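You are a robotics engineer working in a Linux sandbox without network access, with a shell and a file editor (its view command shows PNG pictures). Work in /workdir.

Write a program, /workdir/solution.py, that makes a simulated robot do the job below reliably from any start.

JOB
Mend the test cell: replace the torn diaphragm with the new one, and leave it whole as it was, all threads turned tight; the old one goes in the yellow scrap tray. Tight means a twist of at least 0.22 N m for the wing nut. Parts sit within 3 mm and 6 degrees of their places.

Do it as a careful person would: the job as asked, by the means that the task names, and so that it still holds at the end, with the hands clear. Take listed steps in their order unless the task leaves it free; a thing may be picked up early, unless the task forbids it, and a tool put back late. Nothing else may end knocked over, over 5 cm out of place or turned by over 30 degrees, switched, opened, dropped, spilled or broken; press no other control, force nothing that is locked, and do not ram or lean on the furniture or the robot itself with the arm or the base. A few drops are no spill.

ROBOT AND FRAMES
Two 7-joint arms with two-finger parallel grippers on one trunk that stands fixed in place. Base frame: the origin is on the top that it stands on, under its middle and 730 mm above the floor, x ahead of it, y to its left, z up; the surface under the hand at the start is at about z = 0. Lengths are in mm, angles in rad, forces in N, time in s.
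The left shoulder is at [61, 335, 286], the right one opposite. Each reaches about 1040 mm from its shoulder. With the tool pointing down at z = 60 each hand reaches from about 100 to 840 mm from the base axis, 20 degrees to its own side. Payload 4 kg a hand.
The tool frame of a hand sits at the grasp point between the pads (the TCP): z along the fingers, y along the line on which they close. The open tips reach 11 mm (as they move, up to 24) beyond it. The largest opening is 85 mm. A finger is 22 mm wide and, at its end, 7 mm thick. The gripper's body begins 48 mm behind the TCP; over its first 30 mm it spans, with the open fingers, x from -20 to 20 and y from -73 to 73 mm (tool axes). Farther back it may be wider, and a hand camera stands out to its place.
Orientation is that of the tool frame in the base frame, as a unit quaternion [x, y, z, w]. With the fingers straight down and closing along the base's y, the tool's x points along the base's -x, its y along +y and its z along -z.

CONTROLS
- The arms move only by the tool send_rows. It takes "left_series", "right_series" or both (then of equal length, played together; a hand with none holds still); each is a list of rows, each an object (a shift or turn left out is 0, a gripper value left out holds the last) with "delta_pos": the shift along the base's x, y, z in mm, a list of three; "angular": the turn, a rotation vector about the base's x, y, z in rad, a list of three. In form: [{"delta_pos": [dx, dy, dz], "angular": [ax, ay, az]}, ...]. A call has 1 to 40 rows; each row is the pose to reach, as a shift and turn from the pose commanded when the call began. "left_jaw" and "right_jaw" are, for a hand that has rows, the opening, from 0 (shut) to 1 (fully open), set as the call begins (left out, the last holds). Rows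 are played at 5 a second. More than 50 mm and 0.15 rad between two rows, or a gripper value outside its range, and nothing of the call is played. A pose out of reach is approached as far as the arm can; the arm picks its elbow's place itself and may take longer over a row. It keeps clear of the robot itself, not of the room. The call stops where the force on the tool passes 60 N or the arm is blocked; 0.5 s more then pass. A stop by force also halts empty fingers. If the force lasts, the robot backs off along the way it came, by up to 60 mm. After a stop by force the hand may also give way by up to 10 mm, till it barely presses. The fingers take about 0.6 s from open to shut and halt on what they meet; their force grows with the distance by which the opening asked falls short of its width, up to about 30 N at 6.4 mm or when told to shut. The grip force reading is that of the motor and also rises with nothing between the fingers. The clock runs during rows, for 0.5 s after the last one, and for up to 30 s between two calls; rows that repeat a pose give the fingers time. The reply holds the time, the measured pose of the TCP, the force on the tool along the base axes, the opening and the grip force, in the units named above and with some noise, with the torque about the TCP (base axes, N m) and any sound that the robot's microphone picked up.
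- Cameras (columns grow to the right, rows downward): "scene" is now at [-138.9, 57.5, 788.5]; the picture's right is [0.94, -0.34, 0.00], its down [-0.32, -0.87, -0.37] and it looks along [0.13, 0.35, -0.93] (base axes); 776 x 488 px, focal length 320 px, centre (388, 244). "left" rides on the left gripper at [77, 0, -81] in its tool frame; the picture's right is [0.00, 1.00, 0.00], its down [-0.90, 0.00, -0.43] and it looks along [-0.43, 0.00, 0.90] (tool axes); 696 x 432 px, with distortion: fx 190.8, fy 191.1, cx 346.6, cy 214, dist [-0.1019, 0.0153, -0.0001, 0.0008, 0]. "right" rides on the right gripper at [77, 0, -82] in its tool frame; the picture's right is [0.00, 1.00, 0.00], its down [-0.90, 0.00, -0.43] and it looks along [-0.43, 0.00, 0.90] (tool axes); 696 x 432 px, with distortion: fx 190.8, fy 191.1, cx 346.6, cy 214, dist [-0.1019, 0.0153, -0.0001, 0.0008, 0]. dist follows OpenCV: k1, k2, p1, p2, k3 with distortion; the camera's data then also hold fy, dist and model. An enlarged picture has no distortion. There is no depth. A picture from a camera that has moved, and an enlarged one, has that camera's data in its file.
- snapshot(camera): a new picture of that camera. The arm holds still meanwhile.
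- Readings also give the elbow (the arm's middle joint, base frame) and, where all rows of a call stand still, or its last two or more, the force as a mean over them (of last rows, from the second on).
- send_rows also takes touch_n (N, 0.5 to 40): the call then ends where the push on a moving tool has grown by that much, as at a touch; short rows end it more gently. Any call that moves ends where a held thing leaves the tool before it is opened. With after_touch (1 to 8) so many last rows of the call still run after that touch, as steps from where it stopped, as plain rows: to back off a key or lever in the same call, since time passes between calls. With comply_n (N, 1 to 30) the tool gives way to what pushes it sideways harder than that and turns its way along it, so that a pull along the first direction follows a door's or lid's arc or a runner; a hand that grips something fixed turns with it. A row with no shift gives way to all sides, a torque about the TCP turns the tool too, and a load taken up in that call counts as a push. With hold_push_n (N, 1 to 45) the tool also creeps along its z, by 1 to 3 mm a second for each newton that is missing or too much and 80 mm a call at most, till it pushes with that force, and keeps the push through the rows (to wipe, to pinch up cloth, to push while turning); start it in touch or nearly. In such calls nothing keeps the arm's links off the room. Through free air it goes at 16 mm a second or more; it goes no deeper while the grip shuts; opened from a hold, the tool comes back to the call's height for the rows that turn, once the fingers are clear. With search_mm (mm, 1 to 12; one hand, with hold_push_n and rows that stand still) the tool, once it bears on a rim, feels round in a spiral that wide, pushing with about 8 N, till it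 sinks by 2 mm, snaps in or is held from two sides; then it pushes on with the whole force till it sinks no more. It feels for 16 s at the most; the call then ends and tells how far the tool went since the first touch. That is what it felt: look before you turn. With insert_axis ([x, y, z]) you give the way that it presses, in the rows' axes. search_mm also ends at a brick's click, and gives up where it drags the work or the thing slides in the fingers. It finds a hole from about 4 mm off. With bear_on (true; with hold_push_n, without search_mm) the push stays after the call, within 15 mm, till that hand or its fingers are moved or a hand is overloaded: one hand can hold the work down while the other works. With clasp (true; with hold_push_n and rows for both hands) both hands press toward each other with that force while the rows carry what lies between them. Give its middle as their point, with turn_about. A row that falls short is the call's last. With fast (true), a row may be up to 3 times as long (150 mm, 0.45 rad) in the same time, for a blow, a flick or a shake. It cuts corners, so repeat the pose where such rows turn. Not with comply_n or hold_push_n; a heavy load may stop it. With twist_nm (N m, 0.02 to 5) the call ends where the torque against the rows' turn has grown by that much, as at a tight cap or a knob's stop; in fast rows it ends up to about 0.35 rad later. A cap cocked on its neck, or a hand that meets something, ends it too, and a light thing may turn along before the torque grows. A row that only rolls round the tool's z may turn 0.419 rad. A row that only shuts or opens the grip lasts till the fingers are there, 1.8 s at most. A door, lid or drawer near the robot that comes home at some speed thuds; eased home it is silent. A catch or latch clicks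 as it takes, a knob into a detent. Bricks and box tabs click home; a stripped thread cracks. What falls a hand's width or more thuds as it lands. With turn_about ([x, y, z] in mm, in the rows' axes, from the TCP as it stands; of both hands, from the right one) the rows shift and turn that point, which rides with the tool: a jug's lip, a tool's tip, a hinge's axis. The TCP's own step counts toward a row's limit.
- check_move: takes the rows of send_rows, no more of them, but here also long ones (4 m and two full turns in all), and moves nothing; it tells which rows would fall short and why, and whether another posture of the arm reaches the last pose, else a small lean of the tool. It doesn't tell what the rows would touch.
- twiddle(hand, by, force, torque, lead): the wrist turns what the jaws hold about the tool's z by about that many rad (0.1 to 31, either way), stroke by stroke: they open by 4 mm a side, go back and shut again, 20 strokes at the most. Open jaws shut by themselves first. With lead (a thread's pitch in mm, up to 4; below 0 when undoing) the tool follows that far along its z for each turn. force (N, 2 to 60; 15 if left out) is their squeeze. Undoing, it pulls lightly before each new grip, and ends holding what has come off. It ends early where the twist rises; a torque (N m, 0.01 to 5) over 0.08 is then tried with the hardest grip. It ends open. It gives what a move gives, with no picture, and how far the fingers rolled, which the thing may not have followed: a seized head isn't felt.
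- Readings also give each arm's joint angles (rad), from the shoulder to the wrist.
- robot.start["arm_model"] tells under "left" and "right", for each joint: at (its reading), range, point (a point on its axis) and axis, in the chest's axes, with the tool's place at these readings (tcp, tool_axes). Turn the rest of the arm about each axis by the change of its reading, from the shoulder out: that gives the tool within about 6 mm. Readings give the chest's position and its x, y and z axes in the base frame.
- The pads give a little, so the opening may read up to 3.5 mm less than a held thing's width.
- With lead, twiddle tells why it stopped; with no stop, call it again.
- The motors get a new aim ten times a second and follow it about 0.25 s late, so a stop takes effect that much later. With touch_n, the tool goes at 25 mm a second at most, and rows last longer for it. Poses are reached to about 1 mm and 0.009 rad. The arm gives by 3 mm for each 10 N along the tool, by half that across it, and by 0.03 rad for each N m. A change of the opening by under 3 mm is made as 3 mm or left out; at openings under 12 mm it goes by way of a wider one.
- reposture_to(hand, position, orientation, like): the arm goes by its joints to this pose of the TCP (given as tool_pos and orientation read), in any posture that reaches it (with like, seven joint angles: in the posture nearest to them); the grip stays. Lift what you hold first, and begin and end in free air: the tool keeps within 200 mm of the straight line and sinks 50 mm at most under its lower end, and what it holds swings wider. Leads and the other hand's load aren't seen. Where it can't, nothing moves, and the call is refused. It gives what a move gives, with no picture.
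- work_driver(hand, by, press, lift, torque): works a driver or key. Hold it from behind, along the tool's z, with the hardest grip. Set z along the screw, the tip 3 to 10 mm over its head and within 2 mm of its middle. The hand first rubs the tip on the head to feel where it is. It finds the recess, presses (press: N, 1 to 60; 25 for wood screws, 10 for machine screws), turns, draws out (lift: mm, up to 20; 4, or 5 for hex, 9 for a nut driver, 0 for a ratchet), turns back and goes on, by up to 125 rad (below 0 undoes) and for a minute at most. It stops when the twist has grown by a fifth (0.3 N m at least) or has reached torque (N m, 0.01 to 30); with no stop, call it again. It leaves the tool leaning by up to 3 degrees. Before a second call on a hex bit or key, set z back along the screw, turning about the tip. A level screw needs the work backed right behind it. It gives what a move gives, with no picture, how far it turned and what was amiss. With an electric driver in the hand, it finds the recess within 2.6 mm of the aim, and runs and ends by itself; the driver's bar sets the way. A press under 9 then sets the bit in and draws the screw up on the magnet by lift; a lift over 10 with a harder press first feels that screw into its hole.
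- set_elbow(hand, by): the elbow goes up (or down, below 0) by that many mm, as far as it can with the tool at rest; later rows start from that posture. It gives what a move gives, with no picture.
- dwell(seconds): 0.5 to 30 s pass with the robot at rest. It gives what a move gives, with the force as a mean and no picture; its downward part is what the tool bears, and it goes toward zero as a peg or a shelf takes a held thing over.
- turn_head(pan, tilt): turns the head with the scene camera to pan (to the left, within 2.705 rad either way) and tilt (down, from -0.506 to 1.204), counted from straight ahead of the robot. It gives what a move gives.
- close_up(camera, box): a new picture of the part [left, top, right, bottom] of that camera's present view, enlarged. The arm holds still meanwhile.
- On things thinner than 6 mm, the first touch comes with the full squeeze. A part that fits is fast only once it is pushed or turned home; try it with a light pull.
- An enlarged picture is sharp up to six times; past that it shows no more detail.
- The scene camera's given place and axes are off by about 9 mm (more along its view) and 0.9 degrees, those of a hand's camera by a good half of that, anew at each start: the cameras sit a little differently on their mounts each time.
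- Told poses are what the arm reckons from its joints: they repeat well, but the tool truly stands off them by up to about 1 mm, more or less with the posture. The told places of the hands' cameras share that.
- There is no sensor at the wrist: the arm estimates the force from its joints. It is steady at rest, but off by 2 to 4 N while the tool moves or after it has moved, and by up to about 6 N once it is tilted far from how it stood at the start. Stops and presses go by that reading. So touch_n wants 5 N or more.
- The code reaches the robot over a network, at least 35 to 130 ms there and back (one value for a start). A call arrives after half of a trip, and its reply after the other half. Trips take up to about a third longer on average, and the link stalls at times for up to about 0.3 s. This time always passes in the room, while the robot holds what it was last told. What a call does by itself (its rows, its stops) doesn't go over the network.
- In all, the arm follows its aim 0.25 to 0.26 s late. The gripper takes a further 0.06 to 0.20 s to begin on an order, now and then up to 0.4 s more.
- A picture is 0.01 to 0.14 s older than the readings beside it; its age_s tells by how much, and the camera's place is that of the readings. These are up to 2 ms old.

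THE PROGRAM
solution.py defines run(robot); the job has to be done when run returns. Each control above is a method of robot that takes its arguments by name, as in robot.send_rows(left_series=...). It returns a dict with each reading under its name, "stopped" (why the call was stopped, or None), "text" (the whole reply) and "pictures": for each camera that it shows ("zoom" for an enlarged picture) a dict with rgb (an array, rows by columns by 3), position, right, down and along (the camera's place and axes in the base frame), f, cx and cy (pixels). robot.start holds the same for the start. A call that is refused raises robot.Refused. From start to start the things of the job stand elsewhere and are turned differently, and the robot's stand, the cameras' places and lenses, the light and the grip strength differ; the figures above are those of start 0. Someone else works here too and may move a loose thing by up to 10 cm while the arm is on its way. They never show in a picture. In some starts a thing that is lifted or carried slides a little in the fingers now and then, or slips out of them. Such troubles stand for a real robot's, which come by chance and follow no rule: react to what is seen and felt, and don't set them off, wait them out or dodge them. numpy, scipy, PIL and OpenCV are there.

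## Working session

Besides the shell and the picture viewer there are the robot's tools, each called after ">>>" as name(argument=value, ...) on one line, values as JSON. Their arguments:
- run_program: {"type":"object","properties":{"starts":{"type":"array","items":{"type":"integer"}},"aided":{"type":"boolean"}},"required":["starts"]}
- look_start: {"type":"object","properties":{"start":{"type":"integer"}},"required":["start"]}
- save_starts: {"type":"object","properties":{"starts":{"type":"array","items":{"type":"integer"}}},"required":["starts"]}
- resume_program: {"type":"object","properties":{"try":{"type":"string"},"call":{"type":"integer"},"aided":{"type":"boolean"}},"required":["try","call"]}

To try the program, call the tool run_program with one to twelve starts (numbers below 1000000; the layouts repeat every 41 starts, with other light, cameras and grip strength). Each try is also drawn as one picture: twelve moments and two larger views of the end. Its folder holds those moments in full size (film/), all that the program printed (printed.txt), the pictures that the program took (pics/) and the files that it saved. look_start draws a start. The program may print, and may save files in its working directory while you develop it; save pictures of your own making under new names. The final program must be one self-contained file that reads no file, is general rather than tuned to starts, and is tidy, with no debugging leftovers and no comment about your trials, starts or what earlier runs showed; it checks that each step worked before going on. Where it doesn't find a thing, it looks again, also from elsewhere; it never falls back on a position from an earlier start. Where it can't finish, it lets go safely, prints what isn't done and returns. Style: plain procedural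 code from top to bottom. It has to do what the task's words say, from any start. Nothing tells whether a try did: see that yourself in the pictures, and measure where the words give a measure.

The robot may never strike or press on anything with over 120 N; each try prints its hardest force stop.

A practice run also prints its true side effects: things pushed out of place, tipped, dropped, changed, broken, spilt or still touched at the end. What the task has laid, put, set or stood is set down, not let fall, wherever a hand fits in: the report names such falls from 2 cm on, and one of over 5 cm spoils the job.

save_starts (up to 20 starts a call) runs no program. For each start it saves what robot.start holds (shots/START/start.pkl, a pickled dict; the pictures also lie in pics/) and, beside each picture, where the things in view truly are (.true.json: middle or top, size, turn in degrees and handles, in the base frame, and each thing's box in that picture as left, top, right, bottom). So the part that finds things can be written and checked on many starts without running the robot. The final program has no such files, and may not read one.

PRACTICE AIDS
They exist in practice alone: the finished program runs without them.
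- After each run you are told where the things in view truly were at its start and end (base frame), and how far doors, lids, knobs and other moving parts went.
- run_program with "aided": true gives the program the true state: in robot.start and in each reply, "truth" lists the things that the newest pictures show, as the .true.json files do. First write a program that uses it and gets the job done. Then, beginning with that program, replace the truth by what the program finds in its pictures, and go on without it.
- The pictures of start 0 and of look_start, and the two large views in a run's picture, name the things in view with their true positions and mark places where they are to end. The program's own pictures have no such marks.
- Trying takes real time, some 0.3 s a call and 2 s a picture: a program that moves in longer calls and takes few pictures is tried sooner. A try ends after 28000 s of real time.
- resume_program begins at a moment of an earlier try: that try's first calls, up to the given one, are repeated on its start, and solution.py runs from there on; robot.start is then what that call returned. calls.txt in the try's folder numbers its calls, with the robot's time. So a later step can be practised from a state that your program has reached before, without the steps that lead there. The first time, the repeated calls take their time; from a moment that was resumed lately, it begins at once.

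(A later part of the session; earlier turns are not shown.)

View /workdir/pics/m3.png

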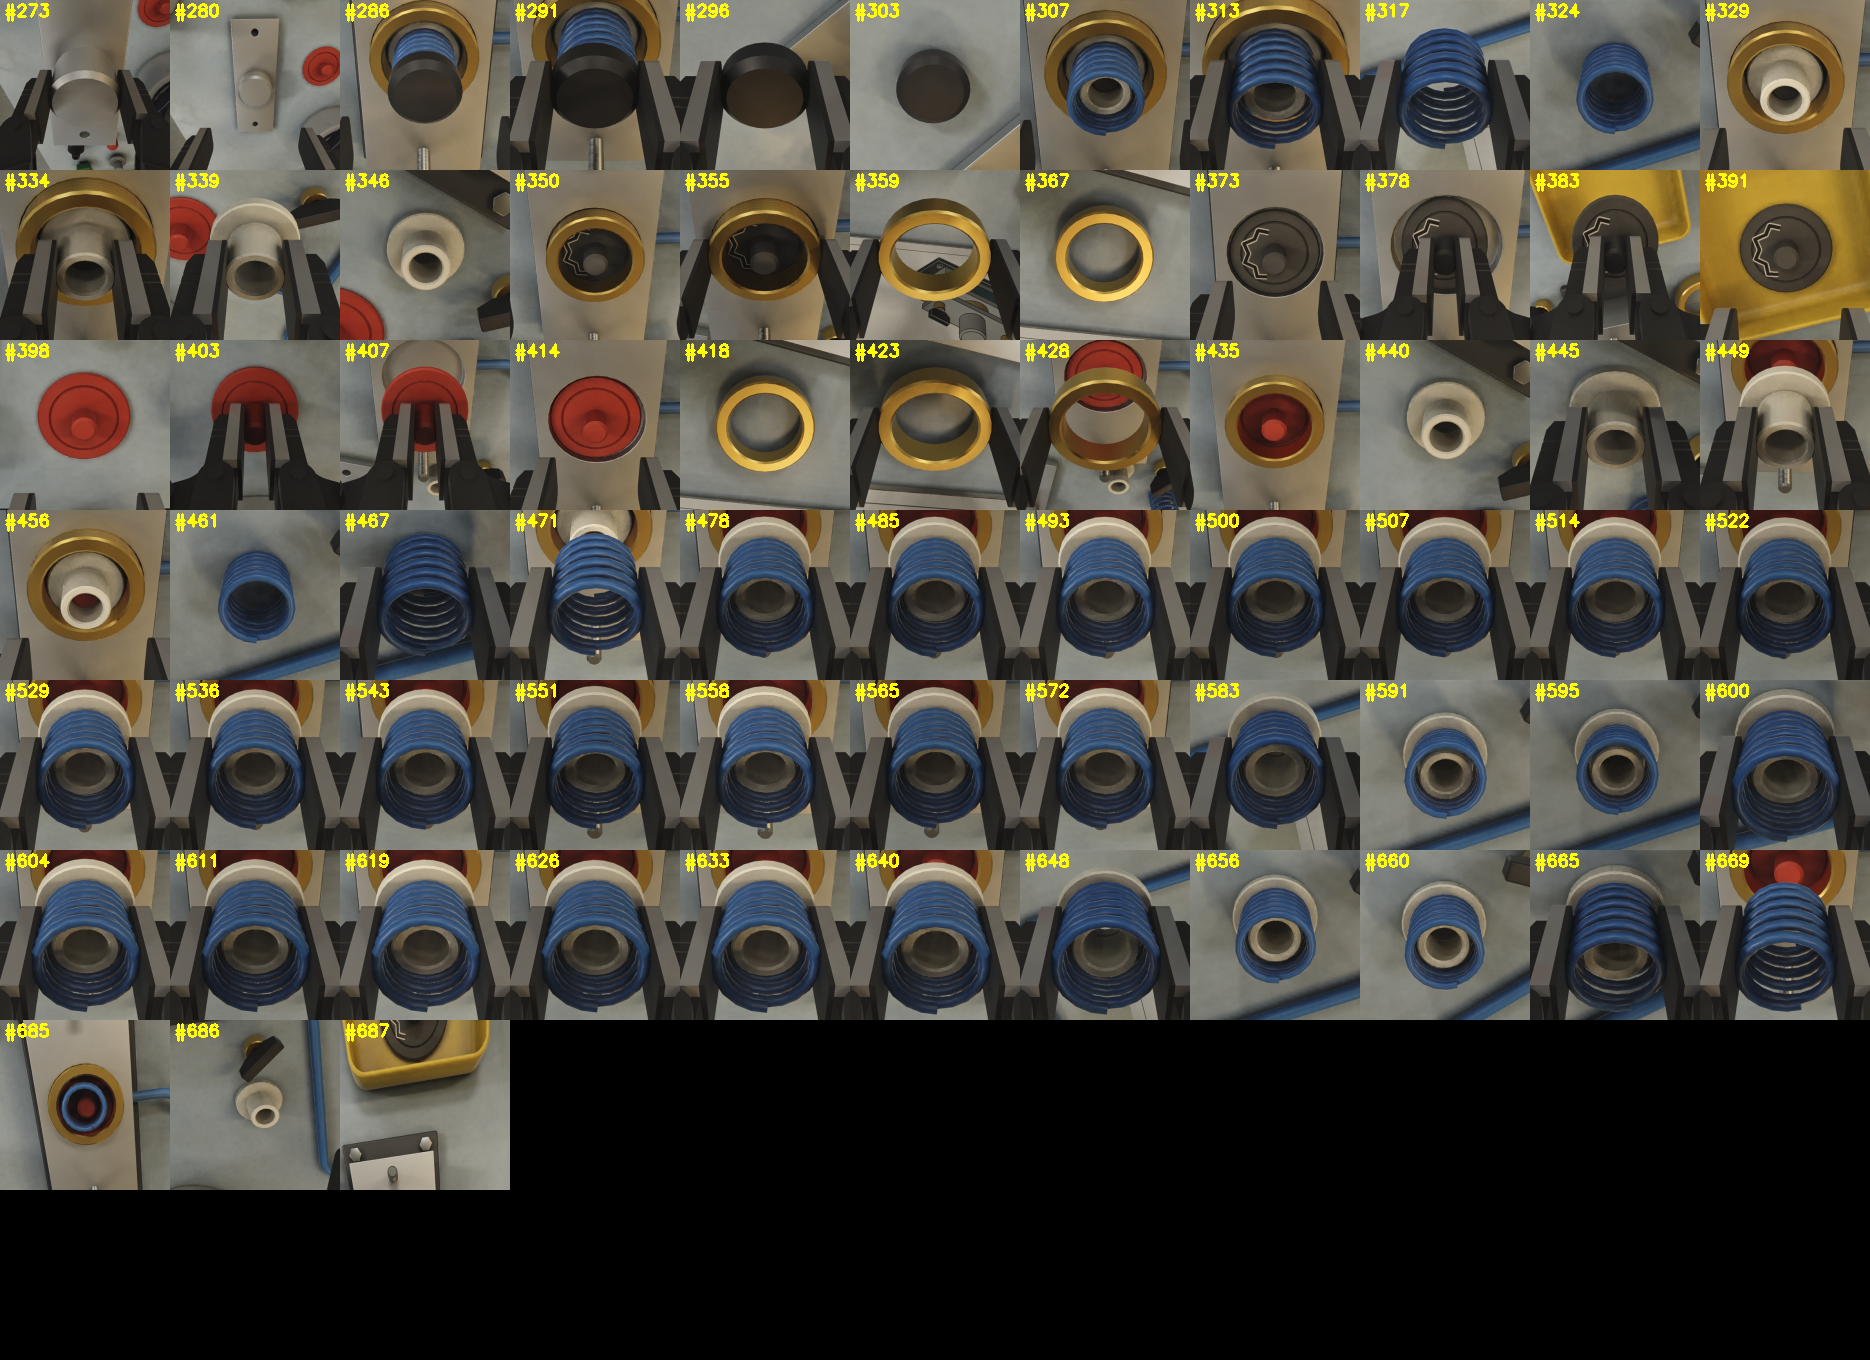

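```bash
cd /workdir; cat src/a_head.py src/c_parts.py src/h_plan.py
```

```text
"""Replace the torn diaphragm of the test cell.

One arm does the job while the other stands aside.  Every part is found by
fitting its outline to pictures of the hand camera, on the bench, in the cell
and in the fingers.  Lengths are in mm and angles in rad; a pose is a 4 x 4
matrix in the base frame, and a part's own origin is the middle of its foot.
"""
import contextlib
import itertools
import math

import cv2
import numpy as np
from scipy.optimize import least_squares
from scipy.spatial import ConvexHull
from scipy.spatial.transform import Rotation

UP = np.array([0.0, 0.0, 1.0])
TURN = 2 * math.pi
QUARTER = TURN / 4
DEG = math.pi / 180


# ---------------------------------------------------------------- geometry

def pose_of(place=(0, 0, 0), turn=(0, 0, 0)):
    pose = np.eye(4)
    pose[:3, :3] = Rotation.from_rotvec(turn).as_matrix()
    pose[:3, 3] = place
    return pose


def standing(place, yaw=0.0):
    return pose_of(place, yaw * UP)


def apply(pose, points):
    return np.asarray(points, float) @ pose[:3, :3].T + pose[:3, 3]


def inverse(pose):
    return np.linalg.inv(pose)


def shifted(pose, shift):
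    return pose_of(shift) @ pose


def heading(angle):
    return np.array([math.cos(angle), math.sin(angle), 0.0])


def bearing(vector):
    return math.atan2(vector[1], vector[0])


def wrap(angle, period=TURN):
    return (angle + period / 2) % period - period / 2


def unit(vectors):
    return vectors / np.maximum(np.linalg.norm(vectors, axis=-1, keepdims=True), 1e-9)


def apart(a, b):
    """The level distance between two places."""
    return math.hypot(a[0] - b[0], a[1] - b[1])


def tilt_of(pose):
    return math.acos(min(1.0, max(-1.0, pose[2, 2])))


def yaw_of(pose):
    return bearing(pose[:3, 0])


# ------------------------------------------------------------------- parts

STUD_X = 68.1
PITCH = 1.25
HEXAGON = [5.5 * heading(i * TURN / 6) for i in range(6)]
WING = [(7.1, 11.3), (18.75, 17.5), (18.75, 28), (-18.75, 28), (-18.75, 17.5), (-7.1, 11.3)]

PLATE = block(-105.8, 105.8, -45.4, 45.4, 0, 5.4)
BODY = block(-83.1, 83.1, -36.1, 36.1, 5.4, 41.9)
BOLTS = [prism([p + (x, y, 5.4) for p in HEXAGON], [p + (x, y, 10.8) for p in HEXAGON])
         for x in (-96, 96) for y in (-33.8, 33.8)]
STUDS = [lathe([(0, 42), (4, 42), (4, 68), (3, 69), (0, 69)], x) for x in (-STUD_X, STUD_X)]
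COVER = [block(-83, 83, -29, 29, 0, 8), lathe([(0, 8), (22, 8), (22, 35), (19, 38), (0, 38)])]
NUT = [lathe([(0, 0), (9.45, 0), (9.45, 10.3), (8.45, 11.3), (0, 11.3)]),
       prism([(x, -3.75, z) for x, z in WING], [(x, 3.75, z) for x, z in WING])]
CAP = [lathe([(0, 0), (11, 0), (11, 5), (16, 5), (16, 13), (13, 16), (0, 16)])]
SPRING = [coil(14.1, 1.7, [0, 0.65, 5.35, 6], [1.9, 1.9, 28.3, 28.3])]
PISTON = [lathe([(7.5, 0), (19, 0), (19, 6), (11, 6), (11, 26.2), (10.2, 27), (8.3, 27), (7.5, 26.2)])]
RING = [lathe([(21, 0), (28, 0), (28, 13), (27, 14), (22, 14), (21, 13)])]
DIAPHRAGM = [lathe([(0, 0), (27.5, 0), (27.5, 3), (20.9, 3), (19.4, 3), (7, 3), (7, 17.5), (5.5, 19), (0, 19)])]
TRAY = [block(-65, 65, -55, 55, 0, 4), block(-65, -62, -55, 55, 4, 28), block(62, 65, -55, 55, 4, 28),
        block(-62, 62, -55, -52, 4, 28), block(-62, 62, 52, 55, 4, 28)]
TRAY_FLOOR = 4.0

# seat: the height of the foot in the cell; entry: how deep it goes in; grip: the TCP's height over the foot;
# opening: of the jaws before and after; width: where they take it; period: the turn after which it looks the same;
# tilts: at which it may lean or lie after a fall, in degrees about its x axis or, below nought, its y axis.
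FIELDS = ("solids", "seat", "entry", "grip", "opening", "width", "period", "tilts")
PARTS = {name: dict(zip(FIELDS, values)) for name, *values in (
    ("first wing nut", NUT, 61, 8, 38, 36, 7.5, TURN / 2, (-60, 90, 108)),
    ("second wing nut", NUT, 61, 8, 38, 36, 7.5, TURN / 2, (-60, 90, 108)),
    ("cover", COVER, 53, 33, 39, 65, 44, TURN / 2, ()),
    ("spring cap", CAP, 70, 5, 29.5, 50, 32, 0, (18, 90, 180)),
    ("spring", SPRING, 45, 21, 35.5, 50, 32, TURN, (18, 90)),
    ("piston", PISTON, 39, 16, 39.5, 40, 22, 0, (18, 111, 180)),
    ("clamp ring", RING, 39, 3, 26, 72, 56, 0, (15, 90)),
    ("torn diaphragm", DIAPHRAGM, 36, 6, 31, 35, 14, 0, (15, 144)),
    ("new diaphragm", DIAPHRAGM, 36, 6, 31, 35, 14, 0, (15, 144)))}
ORDER = list(PARTS)
NUTS = {"first wing nut": -STUD_X, "second wing nut": STUD_X}
STACK = ["cover", "spring cap", "spring", "piston", "clamp ring"]


def moved(solid, x, z):
    if solid["kind"] == "prism":
        return prism(*(solid["faces"] + (x, 0, z)))
    return lathe(solid["profile"] + (0, z), x)


OPEN_CELL = ([PLATE, block(-29, 29, -36.1, 36.1, 5.4, 38.9)] + BOLTS + STUDS
             + [block(29 * side, 83.1 * side, -36.1, 36.1, 5.4, 41.9) for side in (-1, 1)])
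CLOSED_CELL = ([PLATE] + BOLTS + [BODY] + [moved(solid, 0, 53) for solid in COVER]
               + [moved(solid, x, 61) for x in (-STUD_X, STUD_X) for solid in NUT])
CELL_SHADES = [0.25] + [1.0] * 4 + [0.75, 1.0, 1.0] + [0.6, 0.18] * 2


def tip_of(opening):
    """How far the finger tips reach beyond the TCP."""
    return float(np.interp(opening, [0, 20, 40, 56, 72, 85], [24, 24, 22.6, 19.9, 16, 11]))


def fingers(opening):
    """The gripper as blocks in the tool frame."""
    tip, pad = tip_of(opening), opening / 2
    return [block(-x, x, side * (pad + inner), side * (pad + outer), tip - back, tip - front)
            for side in (-1, 1)
            for x, inner, outer, back, front in ((11.5, -0.3, 8, 38, -0.5), (8, 6, 16, 50, 6), (14, 6, 26, 75, 36))]


def hand_points(opening):
    """Points on the fingers, the palm, the camera and the wrist, in the tool frame."""
    solids = fingers(opening) + [block(-20, 20, -45, 45, -78, -48), block(-38, 38, -45, 45, -130, -70),
                                 block(38, 100, -45, 45, -120, -70), block(-50, 50, -50, 50, -360, -130)]
    return np.concatenate([outline(solid, UP, 7)[0] for solid in solids] + [corners_of(solids)])


def part_points(solids):
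    """Points on and in a part, in its own frame."""
    rim = np.concatenate([outline(solid, UP, 7)[0] if solid["kind"] == "prism" else solid["corners"]
                          for solid in solids])
    return np.concatenate([rim, rim * (0.5, 0.5, 1), rim * (1, 0, 1)])
# ---------------------------------------------------------------- planning

LEANS = np.array([0, 8, -8, 15, -15, 22, -22, 30, -30]) * DEG
STEEP_LEANS = np.array([45, -42, 36, -35, 28, -28]) * DEG
STEEPEST = 42 * DEG
ASKEW = 1 * DEG
TOPPLED = 45 * DEG
PAD = 18.0
SNUG = 2.5
LEEWAY = 3.5


def top_of(thing):
    return apply(thing["pose"], corners_of(thing["solids"]))[:, 2].max()


def hover(job, name, stance):
    """The stance raised so that the part, if it is held, passes over everything else."""
    tallest = max(top_of(thing) for other, thing in job["things"].items() if other != name)
    hang = PARTS[name]["grip"] + 30 * abs(stance[4])
    return at_height(stance, max(tallest + 13 + hang, stance[2] + 35))


def on_cell(job, place):
    x, y, _ = apply(inverse(job["things"]["cell"]["pose"]), place[:3])
    return bool(abs(x) < 84 and abs(y) < 37)


def skyline(job, name, margin=4.0):
    """Maps of how high things stand, a part itself left out: one without what belongs to the cell, one with it."""
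    maps = [job["ground"].copy(), job["ground"].copy()]
    for other, thing in job["things"].items():
        for solid in thing["solids"] if other != name else []:
            heights = footprint(job["places"], [solid], thing["pose"]) * top_of(dict(thing, solids=[solid]))
            for each in maps[on_cell(job, thing["pose"][:3, 3]):]:
                np.maximum(each, heights, out=each, casting="unsafe")
    return [cv2.dilate(each, disc(margin)) for each in maps]


def fallen_pose(job, name, pose):
    """Where a part that has dropped from a pose likely stands: on its seat if it was over it, else on what is below."""
    place = seat_of(job, name)[:3, 3]
    if apart(place, pose[:3, 3]) > 10:
        heights = skyline(dict(job, ground=0 * job["ground"]), name, 1)[1]
        place = np.r_[pose[:2, 3], pick_up(heights, on_map(job["places"], [[pose[:3, 3]]]))[0]]
    return standing(place, yaw_of(pose))


def passable(job, maps, points, stances, grace=0.0):
    """Whether points of the tool frame stay over the maps' heights on a way, and the wrist in reach but for a grace."""
    shoulder = job["bases"][job["hand"]] + SHOULDER * UP
    for stance in between(job, stances, 25, 0.25)[::-1]:
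        tool = tool_at(stance)
        wrist, palm = apply(tool, [-WRIST * UP, -0.5 * WRIST * UP])
        if (apart(wrist, shoulder) < 232 - grace or np.linalg.norm(wrist - shoulder) > 712 + grace
                or any(apart(palm, base) < 120 - grace for base in job["bases"].values())):
            return False
        placed = apply(tool, points)
        heights = pick_up(maps[not on_cell(job, stance)], on_map(job["places"], placed)[None])[0]
        if (placed[:, 2] + 1 < heights).any():
            return False
    return True


def azimuths(job, place, first, step):
    """The azimuths whole steps from a first one that suit the wrist at a place, the easiest first."""
    easy = easy_azimuth(job, place)
    turns = wrap(first + step * np.arange(round(TURN / step)) - easy)
    return [easy + turn for turn in sorted(turns, key=abs) if abs(turn) < 135 * DEG]


def lying_grip(name):
    """The figures for taking a part that lies on its side: at its widest, or the cover by the end of its boss."""
    if name == "cover":
        return {"grip": 30 + PAD}
    corners = corners_of(PARTS[name]["solids"])
    half = corners[:, 0].max()
    return {"grip": corners[corners[:, 0] > half - 0.1, 2].mean() + PAD, "opening": 2 * half + 17, "width": 2 * half}


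def by_the_tips(job, name):
    return name in NUTS and job["things"][name]["width"] > PARTS[name]["width"]


def grip_azimuths(job, name):
    pose = job["things"][name]["pose"]
    if name in NUTS:
        first, step = yaw_of(pose) + QUARTER * by_the_tips(job, name), TURN / 2
    elif math.sin(tilt_of(pose)) > 0.5:
        first, step = bearing(pose[:3, 2]), TURN / 2
    else:
        first, step = yaw_of(job["things"]["cell"]["pose"]), 15 * DEG
    return azimuths(job, pose[:3, 3], first, step)


def grip_stance(job, name, azimuth, lean):
    """The stance that takes a part where it is, with the finger tips over what it rests on."""
    thing = job["things"][name]
    pads = apply(thing["pose"], (thing["grip"] - PAD) * UP)
    pads[2] = max(pads[2], apply(thing["pose"], corners_of(thing["solids"]))[:, 2].min() + 7) + 9 * abs(math.sin(lean))
    return np.r_[pads - PAD * (math.sin(lean) * heading(azimuth) - math.cos(lean) * UP), azimuth, lean]


def load_points(job, name, held):
    """Points on the hand and on a part that it holds at a pose, in the tool frame."""
    thing = job["things"][name]
    return np.r_[hand_points(thing["opening"]), apply(held, part_points(thing["solids"]))]


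def placing_stance(held, points, place, azimuth):
    """The stance that stands a held part at a place, as upright as the hand can lean, with no point lower."""
    stance = np.r_[0, 0, 0, azimuth, np.clip(math.atan2(held[0, 2], -held[2, 2]), -STEEPEST, STEEPEST)]
    stance[:3] = place - (tool_at(stance) @ held)[:3, 3]
    depth = place[2] - apply(tool_at(stance), points)[:, 2].min()
    return at_height(stance, stance[2] + depth) if depth > 1 else stance


def placing_azimuths(job, name, level, goal):
    """The azimuths at which a part may be set on a goal, given its pose while the hand stands at azimuth nought."""
    place, yaw, period = goal["pose"][:3, 3], yaw_of(goal["pose"]), goal.get("period", TURN / 2)
    aligned = azimuths(job, place, yaw - yaw_of(level), period) if name == "cover" or by_the_tips(job, name) else []
    return goal.get("azimuths") or aligned + ([] if name == "cover" else azimuths(job, place, yaw, 15 * DEG))


def plan_placing(job, name, maps, held, start, goals):
    """The first of the goals that a held part can be brought to from a stance, and the stance that stands it there."""
    points, checks = load_points(job, name, held), 0
    level = tool_at(placing_stance(held, points, UP, 0)) @ held
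    for goal in goals:
        misses = 0
        for azimuth in placing_azimuths(job, name, level, goal):
            end = placing_stance(held, points, goal["pose"][:3, 3], azimuth)
            way = [hover(job, name, start), hover(job, name, end), end]
            if passable(job, maps, points, way):
                if reachable(job, way, goal.get("leeway", LEEWAY)):
                    return goal, end
                checks, misses = checks + 1, misses + 1
                if checks > 60:
                    return None
                if misses > 3 and len(goals) > 1:
                    break
    return None


def plan_taking(job, name, goals, leans):
    """The stance that takes a part so that it can be brought to one of the goals, that goal, and the stance there."""
    pose, points = job["things"][name]["pose"], hand_points(job["things"][name]["opening"])
    margins = (skyline(job, name), LEEWAY, 0.0), (skyline(job, name, 1), 1.0, 6.0)
    for lean in leans if goals else []:
        dead_ends = 0
        for (maps, leeway, grace), azimuth in itertools.product(margins, grip_azimuths(job, name)):
            if lean * heading(azimuth) @ pose[:3, 2] > 0.2:
                continue
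            stance = grip_stance(job, name, azimuth, lean)
            above = hover(job, name, stance)
            way = [at_height(stance_now(job), max(above[2], stance_now(job)[2])), above, stance]
            if (dead_ends < (6 if name == "cover" else 1) and passable(job, maps, points, way, grace)
                    and reachable(job, way, leeway)):
                plan = plan_placing(job, name, margins[0][0], inverse(tool_at(stance)) @ pose, stance, goals)
                if plan:
                    return stance, *plan
                dead_ends += 1
    return None


def plan_fetching(job, name, goals_of):
    """Chooses how to grip a part; gives the stance, and whether it only serves to stand the part anew on the bench."""
    thing, goals = job["things"][name], goals_of(job, name)
    tilt, hint = tilt_of(thing["pose"]), goals[0].get("lean", 0) if goals else 0
    usual = [0.0] if name in NUTS else sorted(LEANS, key=lambda lean: abs(lean - hint))
    righting = sorted(np.r_[LEANS, STEEP_LEANS], key=lambda lean: abs(abs(lean) - tilt / 2))
    as_usual, as_lying = tilt < TOPPLED, tilt > TOPPLED
    if name in NUTS:
        as_lying, as_usual = np.abs(thing["pose"][2, :2]) < 0.5
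    for possible, grip, leans, makeshift in ((tilt < ASKEW, PARTS[name], usual, False),
                                             (as_usual, PARTS[name], righting, True),
                                             (as_lying, lying_grip(name), righting, True)):
        if possible:
            thing.update(grip)
            plan = plan_taking(job, name, parking(job, name) if makeshift else goals, leans)
            if plan:
                return plan[0], makeshift
    return None


def room_round(job, taken, points):
    """How far each of some points lies from what a map marks as taken."""
    room = cv2.distanceTransform((taken == 0).astype(np.uint8), cv2.DIST_L2, 5) * MAP_STEP
    return pick_up(room, on_map(job["places"], points))


def parking(job, name):
    """Goals on the bare bench for a part, clear of later parts' lots: its own lot, then near and roomy spots."""
    places, things, lots = job["places"], job["things"], job["lots"]
    taken = job["ground"] + sum(lots[other]["room"] for other in ORDER[ORDER.index(name) + 1:] if other in lots)
    for other, thing in things.items():
        if other != name and (other == "cell" or not on_cell(job, thing["pose"][:3, 3])):
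            berth = {"cell": 2, "tray": 2, "new diaphragm": 14}.get(other, 6)
            taken += cv2.dilate(footprint(places, thing["solids"], thing["pose"]), disc(berth))
    cell = things["cell"]["pose"]
    spots = apply(cell, grid(300, 10 if name == "cover" else 5))
    reach = np.linalg.norm(spots - job["bases"][job["hand"]], axis=1)
    squeeze = np.maximum(110 - room_round(job, job["ground"] > 120, spots[None])[0], 0)
    squeeze += 2 * np.maximum(COLUMN_BERTH - np.linalg.norm(spots - other_column(job), axis=1), 0)
    effort = np.linalg.norm(spots - cell[:3, 3], axis=1) + 3 * (squeeze + np.maximum(np.abs(reach - 472) - 207, 0))
    found = []
    for yaw in yaw_of(cell) + (np.arange(-90, 90, 15) * DEG if name == "cover" else np.zeros(1)):
        points = spots[:, None] + apply(standing((0, 0, 0), yaw), part_points(PARTS[name]["solids"]))
        spare = room_round(job, taken, points).min(1)
        cost = effort - 6 * np.minimum(spare, 18) + 20 * abs(yaw - yaw_of(cell))
        found += [(cost[i], spots[i], yaw) for i in np.flatnonzero(spare > 5)]
    chosen = []
    for _, spot, yaw in sorted(found, key=lambda entry: entry[0])[:2500]:
        if len(chosen) < 90 and all(apart(spot, at) > 16 or abs(yaw - turn) > 0.4 for at, turn in chosen):
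            chosen.append((spot, yaw))
    goals = [{"pose": standing(spot, yaw), "entry": 0, "slack": 12, "leeway": 2 * LEEWAY} for spot, yaw in chosen]
    return sorted(([lots[name]] if name in lots else []) + goals,
                  key=lambda goal: any(apart(goal["pose"][:3, 3], at) < 25 for at in things[name].get("awkward", [])))


def allot_parking(job):
    """Shares the bare bench out among the parts, the most awkward first, each with room for the fingers."""
    things, lots = job["things"], job["lots"]
    for name in ("cover", "clamp ring", *reversed(NUTS), "piston", "spring", "spring cap"):
        parked = {other: dict(things[other], pose=lots[other]["pose"])
                  for other in ORDER[:ORDER.index(name)] if other in lots}
        ahead = dict(job, things={other: things[other] for other in ("cell", "tray", "new diaphragm", name)} | parked)
        plan = plan_taking(ahead, name, parking(ahead, name), [0.0] if name in NUTS else LEANS)
        if plan:
            goal, stance = plan[1:]
            pose = standing(goal["pose"][:3, 3], stance[3]) if name in NUTS else goal["pose"]
            jaws = [solid for solid in fingers(PARTS[name]["opening"]) if solid["corners"][:, 2].max() > 0]
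            room = cv2.dilate(footprint(job["places"], PARTS[name]["solids"], pose), disc(6))
            room |= footprint(job["places"], jaws, tool_at(stance))
            lots[name] = dict(goal, pose=pose, room=room, lean=stance[4], leeway=LEEWAY)


def seat(job, name):
    """A part's seat as a goal, drawn toward where the hand saw the parts as it took them out.

    The cover is to go on the way round that it came off, unless that has proved out of reach."""
    pose, period = seat_of(job, name), TURN / 2 if "awkward" in job["things"][name] else TURN
    offset = np.median([job["things"][other]["first seen"] for other in STACK], 0) - pose[:3, 3]
    return [{"pose": shifted(pose, offset * (0.6, 0.6, 0)), "entry": PARTS[name]["entry"], "slack": SNUG,
             "period": period}]


def in_tray(job, name):
    spots = sorted(grid(2, 1, (13, 0, 0), (0, 8, 0)), key=np.linalg.norm)
    return [{"pose": job["things"]["tray"]["pose"] @ standing(spot + TRAY_FLOOR * UP), "entry": 24, "slack": 12}
            for spot in spots]
```

```bash
cd /workdir; cat src/f_arm.py src/g_survey.py; ls dev
```

```text
# ----------------------------------------------------------------- the arm
# A stance is five numbers: the TCP's place, the azimuth of the camera's side of the hand,
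# and how far the fingers lean toward that side.

STILL = [{"delta_pos": [0.0, 0.0, 0.0]}]
SIDES = {"right": 1, "left": -1}
WRIST = 310.0
SHOULDER = 286.0
CLEAR = 150.0
LOOKOUT = 240.0
COLUMN_BERTH = 180.0
ELBOW_PLAY = 0.3


class Trouble(Exception):
    """A step that can't be finished."""


def order(job, control, **arguments):
    reply = getattr(job["robot"], control)(**arguments)
    job["readings"].update(reply)
    return reply


def reading(job, name):
    return job["readings"][job["hand"] + "_" + name]


def tool_pose(job):
    return pose_of(reading(job, "tool_pos"), Rotation.from_quat(reading(job, "orientation")).as_rotvec())


def tool_at(stance):
    return standing(stance[:3], stance[3]) @ pose_of(turn=(0, -stance[4], 0)) @ np.diag([1.0, -1, -1, 1])


def arm_bearing(job, place):
    return bearing(place[:3] - job["bases"][job["hand"]])


def easy_azimuth(job, place):
    return arm_bearing(job, place) - SIDES[job["hand"]] * 35 * DEG


def stance_now(job):
    """The present stance, with the azimuth counted the way the wrist is wound."""
    tool = tool_pose(job)
    wound = arm_bearing(job, tool[:3, 3]) + SIDES[job["hand"]] * reading(job, "joint angles")[6]
    azimuth = wound + wrap(bearing(tool[:3, 1]) + TURN / 4 - wound)
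    return np.r_[tool[:3, 3], azimuth, math.asin(tool[:3, 2] @ heading(azimuth))]


def at_height(stance, height):
    return np.r_[stance[:2], height, stance[3:]]


def other_column(job):
    return next(base for hand, base in job["bases"].items() if hand != job["hand"])


def round_the_column(job, start, goal):
    """The stances after the start on a line to a goal, bent where it would pass close to the other arm's column."""
    foot, length, way = other_column(job), apart(start, goal), []
    for share in np.linspace(0, 1, int(length / 50) + 2)[1:-1]:
        stance = start + share * (goal - start)
        least = min(COLUMN_BERTH, apart(start, foot) + 0.6 * share * length,
                    apart(goal, foot) + 0.6 * (1 - share) * length)
        if apart(stance, foot) < least:
            way.append(np.r_[foot[:2] + least * unit(stance[:2] - foot[:2]), stance[2:]])
    return way + [goal]


def between(job, stances, step, turn):
    """The stances after the first on a way through all of them, at most a step and a turn apart."""
    way = [stances[0]]
    for start, goal in zip(stances, stances[1:]):
        for corner in round_the_column(job, start, goal):
            change = corner - way[-1]
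            count = max(1, math.ceil(np.linalg.norm(change[:3]) / step), math.ceil(math.hypot(*change[3:]) / turn))
            way += [corner - change * left / count for left in range(count)[::-1]]
    return way[1:]


def rows_through(job, stances):
    now, rows, last = tool_pose(job), [], np.zeros(3)
    for stance in stances:
        tool = tool_at(stance)
        turn = Rotation.from_matrix(tool[:3, :3] @ now[:3, :3].T).as_rotvec()
        last = min((turn, turn - TURN * unit(turn)), key=lambda vector: np.linalg.norm(vector - last))
        rows.append({"delta_pos": (tool[:3, 3] - now[:3, 3]).tolist(), "angular": last.tolist()})
    return rows


def straight_rows(shift, step=45.0):
    count = max(1, math.ceil(np.linalg.norm(shift) / step))
    return [{"delta_pos": (shift * (i + 1) / count).tolist()} for i in range(count)]


def rolling_rows(roll, lift=0.0):
    """Rows that ease into and out of a roll about the upright, which keeps the hand on its axis."""
    count = max(2, math.ceil(abs(roll) / 0.16))
    shares = (1 - np.cos(np.arange(1, count + 1) * math.pi / count)) / 2
    return [{"delta_pos": [0.0, 0.0, lift * share], "angular": [0.0, 0.0, roll * share]} for share in shares]


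def follow_held(job):
    """Keeps track of the carried part."""
    name = job["held"]["name"]
    thing = job["things"][name]
    thing["pose"] = tool_pose(job) @ job["held"]["pose"]
    if reading(job, "opening") < job["held"]["opening"] - 4:
        print(f"The {name} has slipped out of the fingers.")
        thing.update(pose=fallen_pose(job, name, thing["pose"]), lost=True)
        job.update(held=None, jolted=on_cell(job, tool_pose(job)[:3, 3]))


def send(job, rows, opening=None, **options):
    """Plays rows on the working hand; tells whether the call was stopped."""
    options[job["hand"] + "_series"] = rows
    if opening is not None:
        options[job["hand"] + "_jaw"] = min(1.0, opening / 85)
    stopped = order(job, "send_rows", **options)["stopped"]
    if job["held"]:
        follow_held(job)
    return bool(stopped)


def reachable(job, stances, leeway=0.0):
    """Whether the arm can go through the stances, with some leeway to all sides at the last two."""
    spare = [stance + np.r_[leeway * heading(i * QUARTER), 0, 0]
             for stance in stances[:-3:-1] for i in range(4) if leeway]
    ways = (between(job, [stance_now(job)] + stances + spare, 30 * size, 0.12 * size) for size in 1.2 ** np.arange(30))
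    rows = rows_through(job, next(way for way in ways if len(way) <= 40))
    try:
        return not any("fall short" in key for key in job["robot"].check_move(**{job["hand"] + "_series": rows}))
    except job["robot"].Refused:
        return False


def arrived(job, goal, slack=3.0):
    miss = stance_now(job) - goal
    return np.linalg.norm(miss[:3]) < slack and math.hypot(*miss[3:]) < 0.02 + slack / 100


def keep_elbow_up(job):
    if reading(job, "elbow")[2] < 440:
        with contextlib.suppress(job["robot"].Refused):
            order(job, "set_elbow", hand=job["hand"], by=80)


def glide(job, goal, opening=None, step=45.0, **options):
    """Moves to a stance; tells whether the hand got there."""
    way = between(job, [stance_now(job), goal], step, 0.13)
    for piece in np.array_split(way, math.ceil(len(way) / 16)):
        if send(job, rows_through(job, piece), opening, **options) or not arrived(job, piece[-1], 10):
            break
    return arrived(job, goal)


def rise(job, height):
    now = stance_now(job)
    return now[2] > height - 3 or glide(job, at_height(now, height))


def travel(job, goal, opening=None):
    """Goes up, across and down to a stance in free air, or back if it falls short; tells whether the hand got there."""
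    if not rise(job, min(goal[2], CLEAR)):
        return False
    start = stance_now(job)
    glide(job, at_height(goal, max(goal[2], start[2] if apart(goal, start) > 150 else 0)), opening)
    keep_elbow_up(job)
    if arrived(job, goal) or (apart(goal, stance_now(job)) < 25 and glide(job, goal)):
        return True
    glide(job, at_height(start, max(start[2], stance_now(job)[2])))
    return False


def elbow_astray(job):
    """How far the third joint is from the arm's best posture, with the elbow away from the robot's middle."""
    stance = stance_now(job)
    roll = stance[3] - easy_azimuth(job, stance)
    return reading(job, "joint angles")[2] + 0.65 * SIDES[job["hand"]] + 0.27 * roll


def swing_elbow_out(job):
    if abs(elbow_astray(job)) > ELBOW_PLAY and rise(job, LOOKOUT):
        joints = np.array(reading(job, "joint angles")) - 1.75 * elbow_astray(job) * np.eye(7)[2]
        with contextlib.suppress(job["robot"].Refused):
            order(job, "reposture_to", hand=job["hand"], position=list(reading(job, "tool_pos")),
                  orientation=list(reading(job, "orientation")), like=joints.tolist())


def feel_down(job, goal, heights):
    """Comes down by stages at these heights over a stance, which keeps the joints' play taken up.

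    Tells whether nothing was in the way and nothing slipped out of the fingers."""
    held, stages = job["held"], [at_height(goal, goal[2] + height) for height in heights]
    glide(job, stages[0])
    for stage in stages[1:]:
        if not any(job["held"] is held and glide(job, stage, step=step, touch_n=12) for step in (5, 2)):
            return False
    return job["held"] is held


def press_down(job, height, force):
    """Sinks slowly to a height of the TCP; tells whether it touched something before."""
    depth = min(58.0, max(1.0, stance_now(job)[2] - height))
    return send(job, straight_rows(-depth * UP, 1.5), touch_n=force)


def take_view(job, middle=None, half=0.0):
    """A picture of the hand camera: its whole view, or enlarged round a point."""
    if middle is None:
        picture = order(job, "snapshot", camera=job["hand"])["pictures"][job["hand"]]
        job["lens"] = dict(view_of(picture), pose=inverse(tool_pose(job)) @ view_of(picture)["told"])
    else:
        lens = dict(job["lens"], pose=tool_pose(job) @ job["lens"]["pose"] @ job["mount"])
        size = np.array(lens["rgb"].shape[1::-1], float)
        reach = min(200.0, max(36.0, half * pixels_per_mm(lens, middle)))
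        pixel = np.clip(project(lens, middle), reach, size - reach)
        box = np.r_[pixel - reach, pixel + reach].tolist()
        picture = order(job, "close_up", camera=job["hand"], box=box)["pictures"]["zoom"]
    return dict(view_of(picture, job["mount"]), fingers=[(fingers(reading(job, "opening")), tool_pose(job))])


# -------------------------------------------------------------- the survey

HIGH = 350.0
GOOD_FIT = 0.25


def stand_aside(job, hand, place):
    """Lifts the hand that isn't needed and swings it away from a place."""
    job["hand"] = hand
    rise(job, HIGH + 50)
    base, start = job["bases"][hand], stance_now(job)
    first, radius = arm_bearing(job, start), apart(start, base)
    swing = arm_bearing(job, place) - SIDES[hand] * 120 * DEG - first
    if swing * SIDES[hand] < 0:
        way = [np.r_[base + (radius + (500 - radius) * share) * heading(first + swing * share) + start[2] * UP,
                     start[3] + swing * share, 0] for share in np.linspace(0, 1, int(abs(swing) / 0.07) + 2)[1:]]
        send(job, rows_through(job, way[:40]))


def fit_cell(view, poses, reach, step):
    """The closed cell's seeming pose near one of some poses, and how well it matches.

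    Its height is left free, since the camera's told place may be off along its view."""
    poses = [shifted(pose, height * UP) for pose in poses for height in np.arange(-24, 25, 2.5 * step)]
    rough = search(view, CLOSED_CELL, poses, [], grid(reach, step), step, count=4, gap=6)
    return best_fit(view, CLOSED_CELL, rough, [], [4, 4, 8, 0.01, 0.01, 0.05], (step, 2, 1.5, 1, 0.7, 0.5), gap=3)


def cell_seen_from_above(job, guess):
    """Takes the better placed hand high over a guess; gives the cell's pose if it is there."""
    place = guess[:3, 3]
    idle, hand = sorted(SIDES, key=lambda name: -abs(apart(place, job["bases"][name]) - 480))
    job["hand"] = hand
    rise(job, HIGH)
    stand_aside(job, idle, place)
    job["hand"] = hand
    yaw = easy_azimuth(job, place) + wrap(yaw_of(guess) - easy_azimuth(job, place), TURN / 2)
    stance = np.r_[place[:2], HIGH, yaw, 0]
    if not (reachable(job, [stance]) and travel(job, stance, 85)):
        return None
    take_view(job)
    poses = [standing(place, yaw + turn) for turn in np.arange(-15, 16, 3) * DEG]
    pose, quality = fit_cell(take_view(job, place + 40 * UP, 170), poses, 60, 4)
    return standing(pose[:3, 3] * (1, 1, 0), yaw_of(pose)) if quality > GOOD_FIT else None


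def find_cell(job):
    pictures = job["robot"].start["pictures"]
    pan, tilt = job["readings"]["head pan, tilt"]
    for look in (None, (pan + 0.5, tilt), (pan - 0.5, tilt), (0.0, 0.9), (-pan, tilt)):
        if look:
            order(job, "turn_head", pan=float(np.clip(look[0], -2.7, 2.7)), tilt=min(look[1], 1.2))
            pictures = order(job, "snapshot", camera="scene")["pictures"]
        for score, guess in cell_candidates(view_of(pictures["scene"]), 3):
            pose = cell_seen_from_above(job, guess) if score > 0.45 else None
            if pose is not None:
                return pose
    raise Trouble("the test cell was not found")


def measure_cell(job, guess):
    """Views the closed cell from several sides; gives its pose and wide views of the bench round it."""
    place = guess[:3, 3]
    yaw = easy_azimuth(job, place) + wrap(yaw_of(guess) - easy_azimuth(job, place))
    swing_elbow_out(job)
    wide, close, guesses = [], [], []
    for along, height, roll in ((0, 240, 60), (60, 240, 0), (-60, 240, 0), (-20, 150, 0), (0, 150, -70),
                                (0, 150, -135), (0, 240, -135)):
        stance = np.r_[place + along * heading(yaw) + height * UP, yaw + SIDES[job["hand"]] * roll * DEG, 0]
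        if reachable(job, [stance]) and travel(job, stance):
            wide.append(take_view(job))
            close.append(take_view(job, place + 40 * UP, 115))
            guesses.append(fit_cell(close[-1], [guess], 36, 2)[0])
    if len(close) < 3:
        raise Trouble("the hand can't view the cell from enough sides")
    pose, job["mount"], quality = calibrate(close, CLOSED_CELL, guesses)
    if quality < GOOD_FIT:
        raise Trouble("the cell doesn't look as it should")
    for view in wide:
        view["pose"] = view["told"] @ job["mount"]
    return pose, wide


def columns(job):
    """The robot's own uprights, as (foot, radius)."""
    return [(base, 50) for base in job["bases"].values()] + [(np.zeros(3), 62)]


def map_ground(job):
    """Notes how high the unknown things may be that stand where the bench wasn't seen bare."""
    places = job["places"]
    known = sum(footprint(places, thing["solids"][:1], thing["pose"]) for thing in job["things"].values())
    unknown = (~job["bare"] & (cv2.dilate(known, disc(14)) == 0)).astype(np.uint8)
    unknown = cv2.morphologyEx(unknown, cv2.MORPH_OPEN, disc(4))
    depth = cv2.distanceTransform(unknown, cv2.DIST_L2, 5) * MAP_STEP
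    job["ground"] = unknown * np.minimum(12 + 2.5 * depth, 280).astype(np.float32)
    for foot, radius in columns(job):
        job["ground"][np.linalg.norm(places - foot, axis=2) < radius - 10] = 160


def lookouts(job, place):
    """Takes the hand to one high stance after the other, from over a place outward, and yields the view from each."""
    visited = []
    for spot, turn in itertools.product(place * (1, 1, 0) + sorted(grid(240, 40), key=np.linalg.norm), (0, -60, 60)):
        if len(visited) < 9 and all(apart(spot, other) > 85 for other in visited):
            azimuth = easy_azimuth(job, spot) + SIDES[job["hand"]] * turn * DEG
            stance = np.r_[spot - 50 * heading(azimuth) + LOOKOUT * UP, azimuth, 0]
            way = [at_height(stance_now(job), max(CLEAR, stance_now(job)[2])), stance]
            if (passable(job, [job["ground"]] * 2, hand_points(85), way) and reachable(job, way)
                    and rise(job, CLEAR) and travel(job, stance, None if job["held"] else 85)):
                visited.append(spot)
                yield take_view(job)


def find_by_colour(job, name, views, place):
    """Notes where the tray or the new diaphragm stands, from views at hand or else from the lookouts."""
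    solids, *look = (TRAY, 24, is_yellow, (130, 110)) if name == "tray" else (DIAPHRAGM, 3, is_red, (55, 55))
    for some in itertools.chain([views], ([view] for view in lookouts(job, place))):
        found = [patch for view in some for patch in patches(view, job["places"], *look)]
        if found:
            pose = min(found, key=lambda patch: patch[0])[1]
            job["things"][name] = dict(PARTS.get(name, {}), solids=solids, pose=pose)
            return
    raise Trouble(f"the {name} was not found")


def seat_of(job, name):
    return job["things"]["cell"]["pose"] @ standing((NUTS.get(name, 0), 0, PARTS[name]["seat"]))


def survey(job):
    """Finds the cell, the bare bench, the tray and the new diaphragm."""
    cell, views = measure_cell(job, find_cell(job))
    job["things"]["cell"] = {"solids": OPEN_CELL, "pose": cell}
    for name in list(NUTS) + STACK + ["torn diaphragm"]:
        job["things"][name] = dict(PARTS[name], pose=seat_of(job, name))
    job["places"] = (cell[:3, 3] + grid(420, MAP_STEP)).reshape(421, 421, 3)
    job["bare"] = sum(bare_bench(view, job["places"], cell, columns(job)) for view in views) > 0
    map_ground(job)
    for name in ("tray", "new diaphragm"):
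        find_by_colour(job, name, views, cell[:3, 3])
    map_ground(job)
al.py
al2.py
bk.py
boss.py
build.sh
cal.py
cal2.py
cap.py
col.py
debug.py
dq.py
e1.py
e2.py
e3.py
e4.py
e5.py
e6.py
e7.py
e8.py
e9.py
el.py
ev.sh
fin.py
fits.sh
g1.py
g2.py
g3.py
g4.py
g5.py
g6.py
g7.py
g8.py
g9.py
harness.py
lg.sh
lib0.py
lie.py
lim.py
mk.sh
mock.py
mont.py
mp.py
off.py
off302.py
probe1.py
q.py
reach.pkl
rep.py
res.py
sag.py
solution_clean_031.py
solution_clean_039.py
solution_clean_043.py
solution_clean_048.py
solution_clean_053.py
solution_clean_059.py
st.py
st1.py
st2.py
sumchk.py
t17.py
t18.py
t19.py
t20.py
t21.py
tw.py
vis0.py
vw.py
zs.py
```

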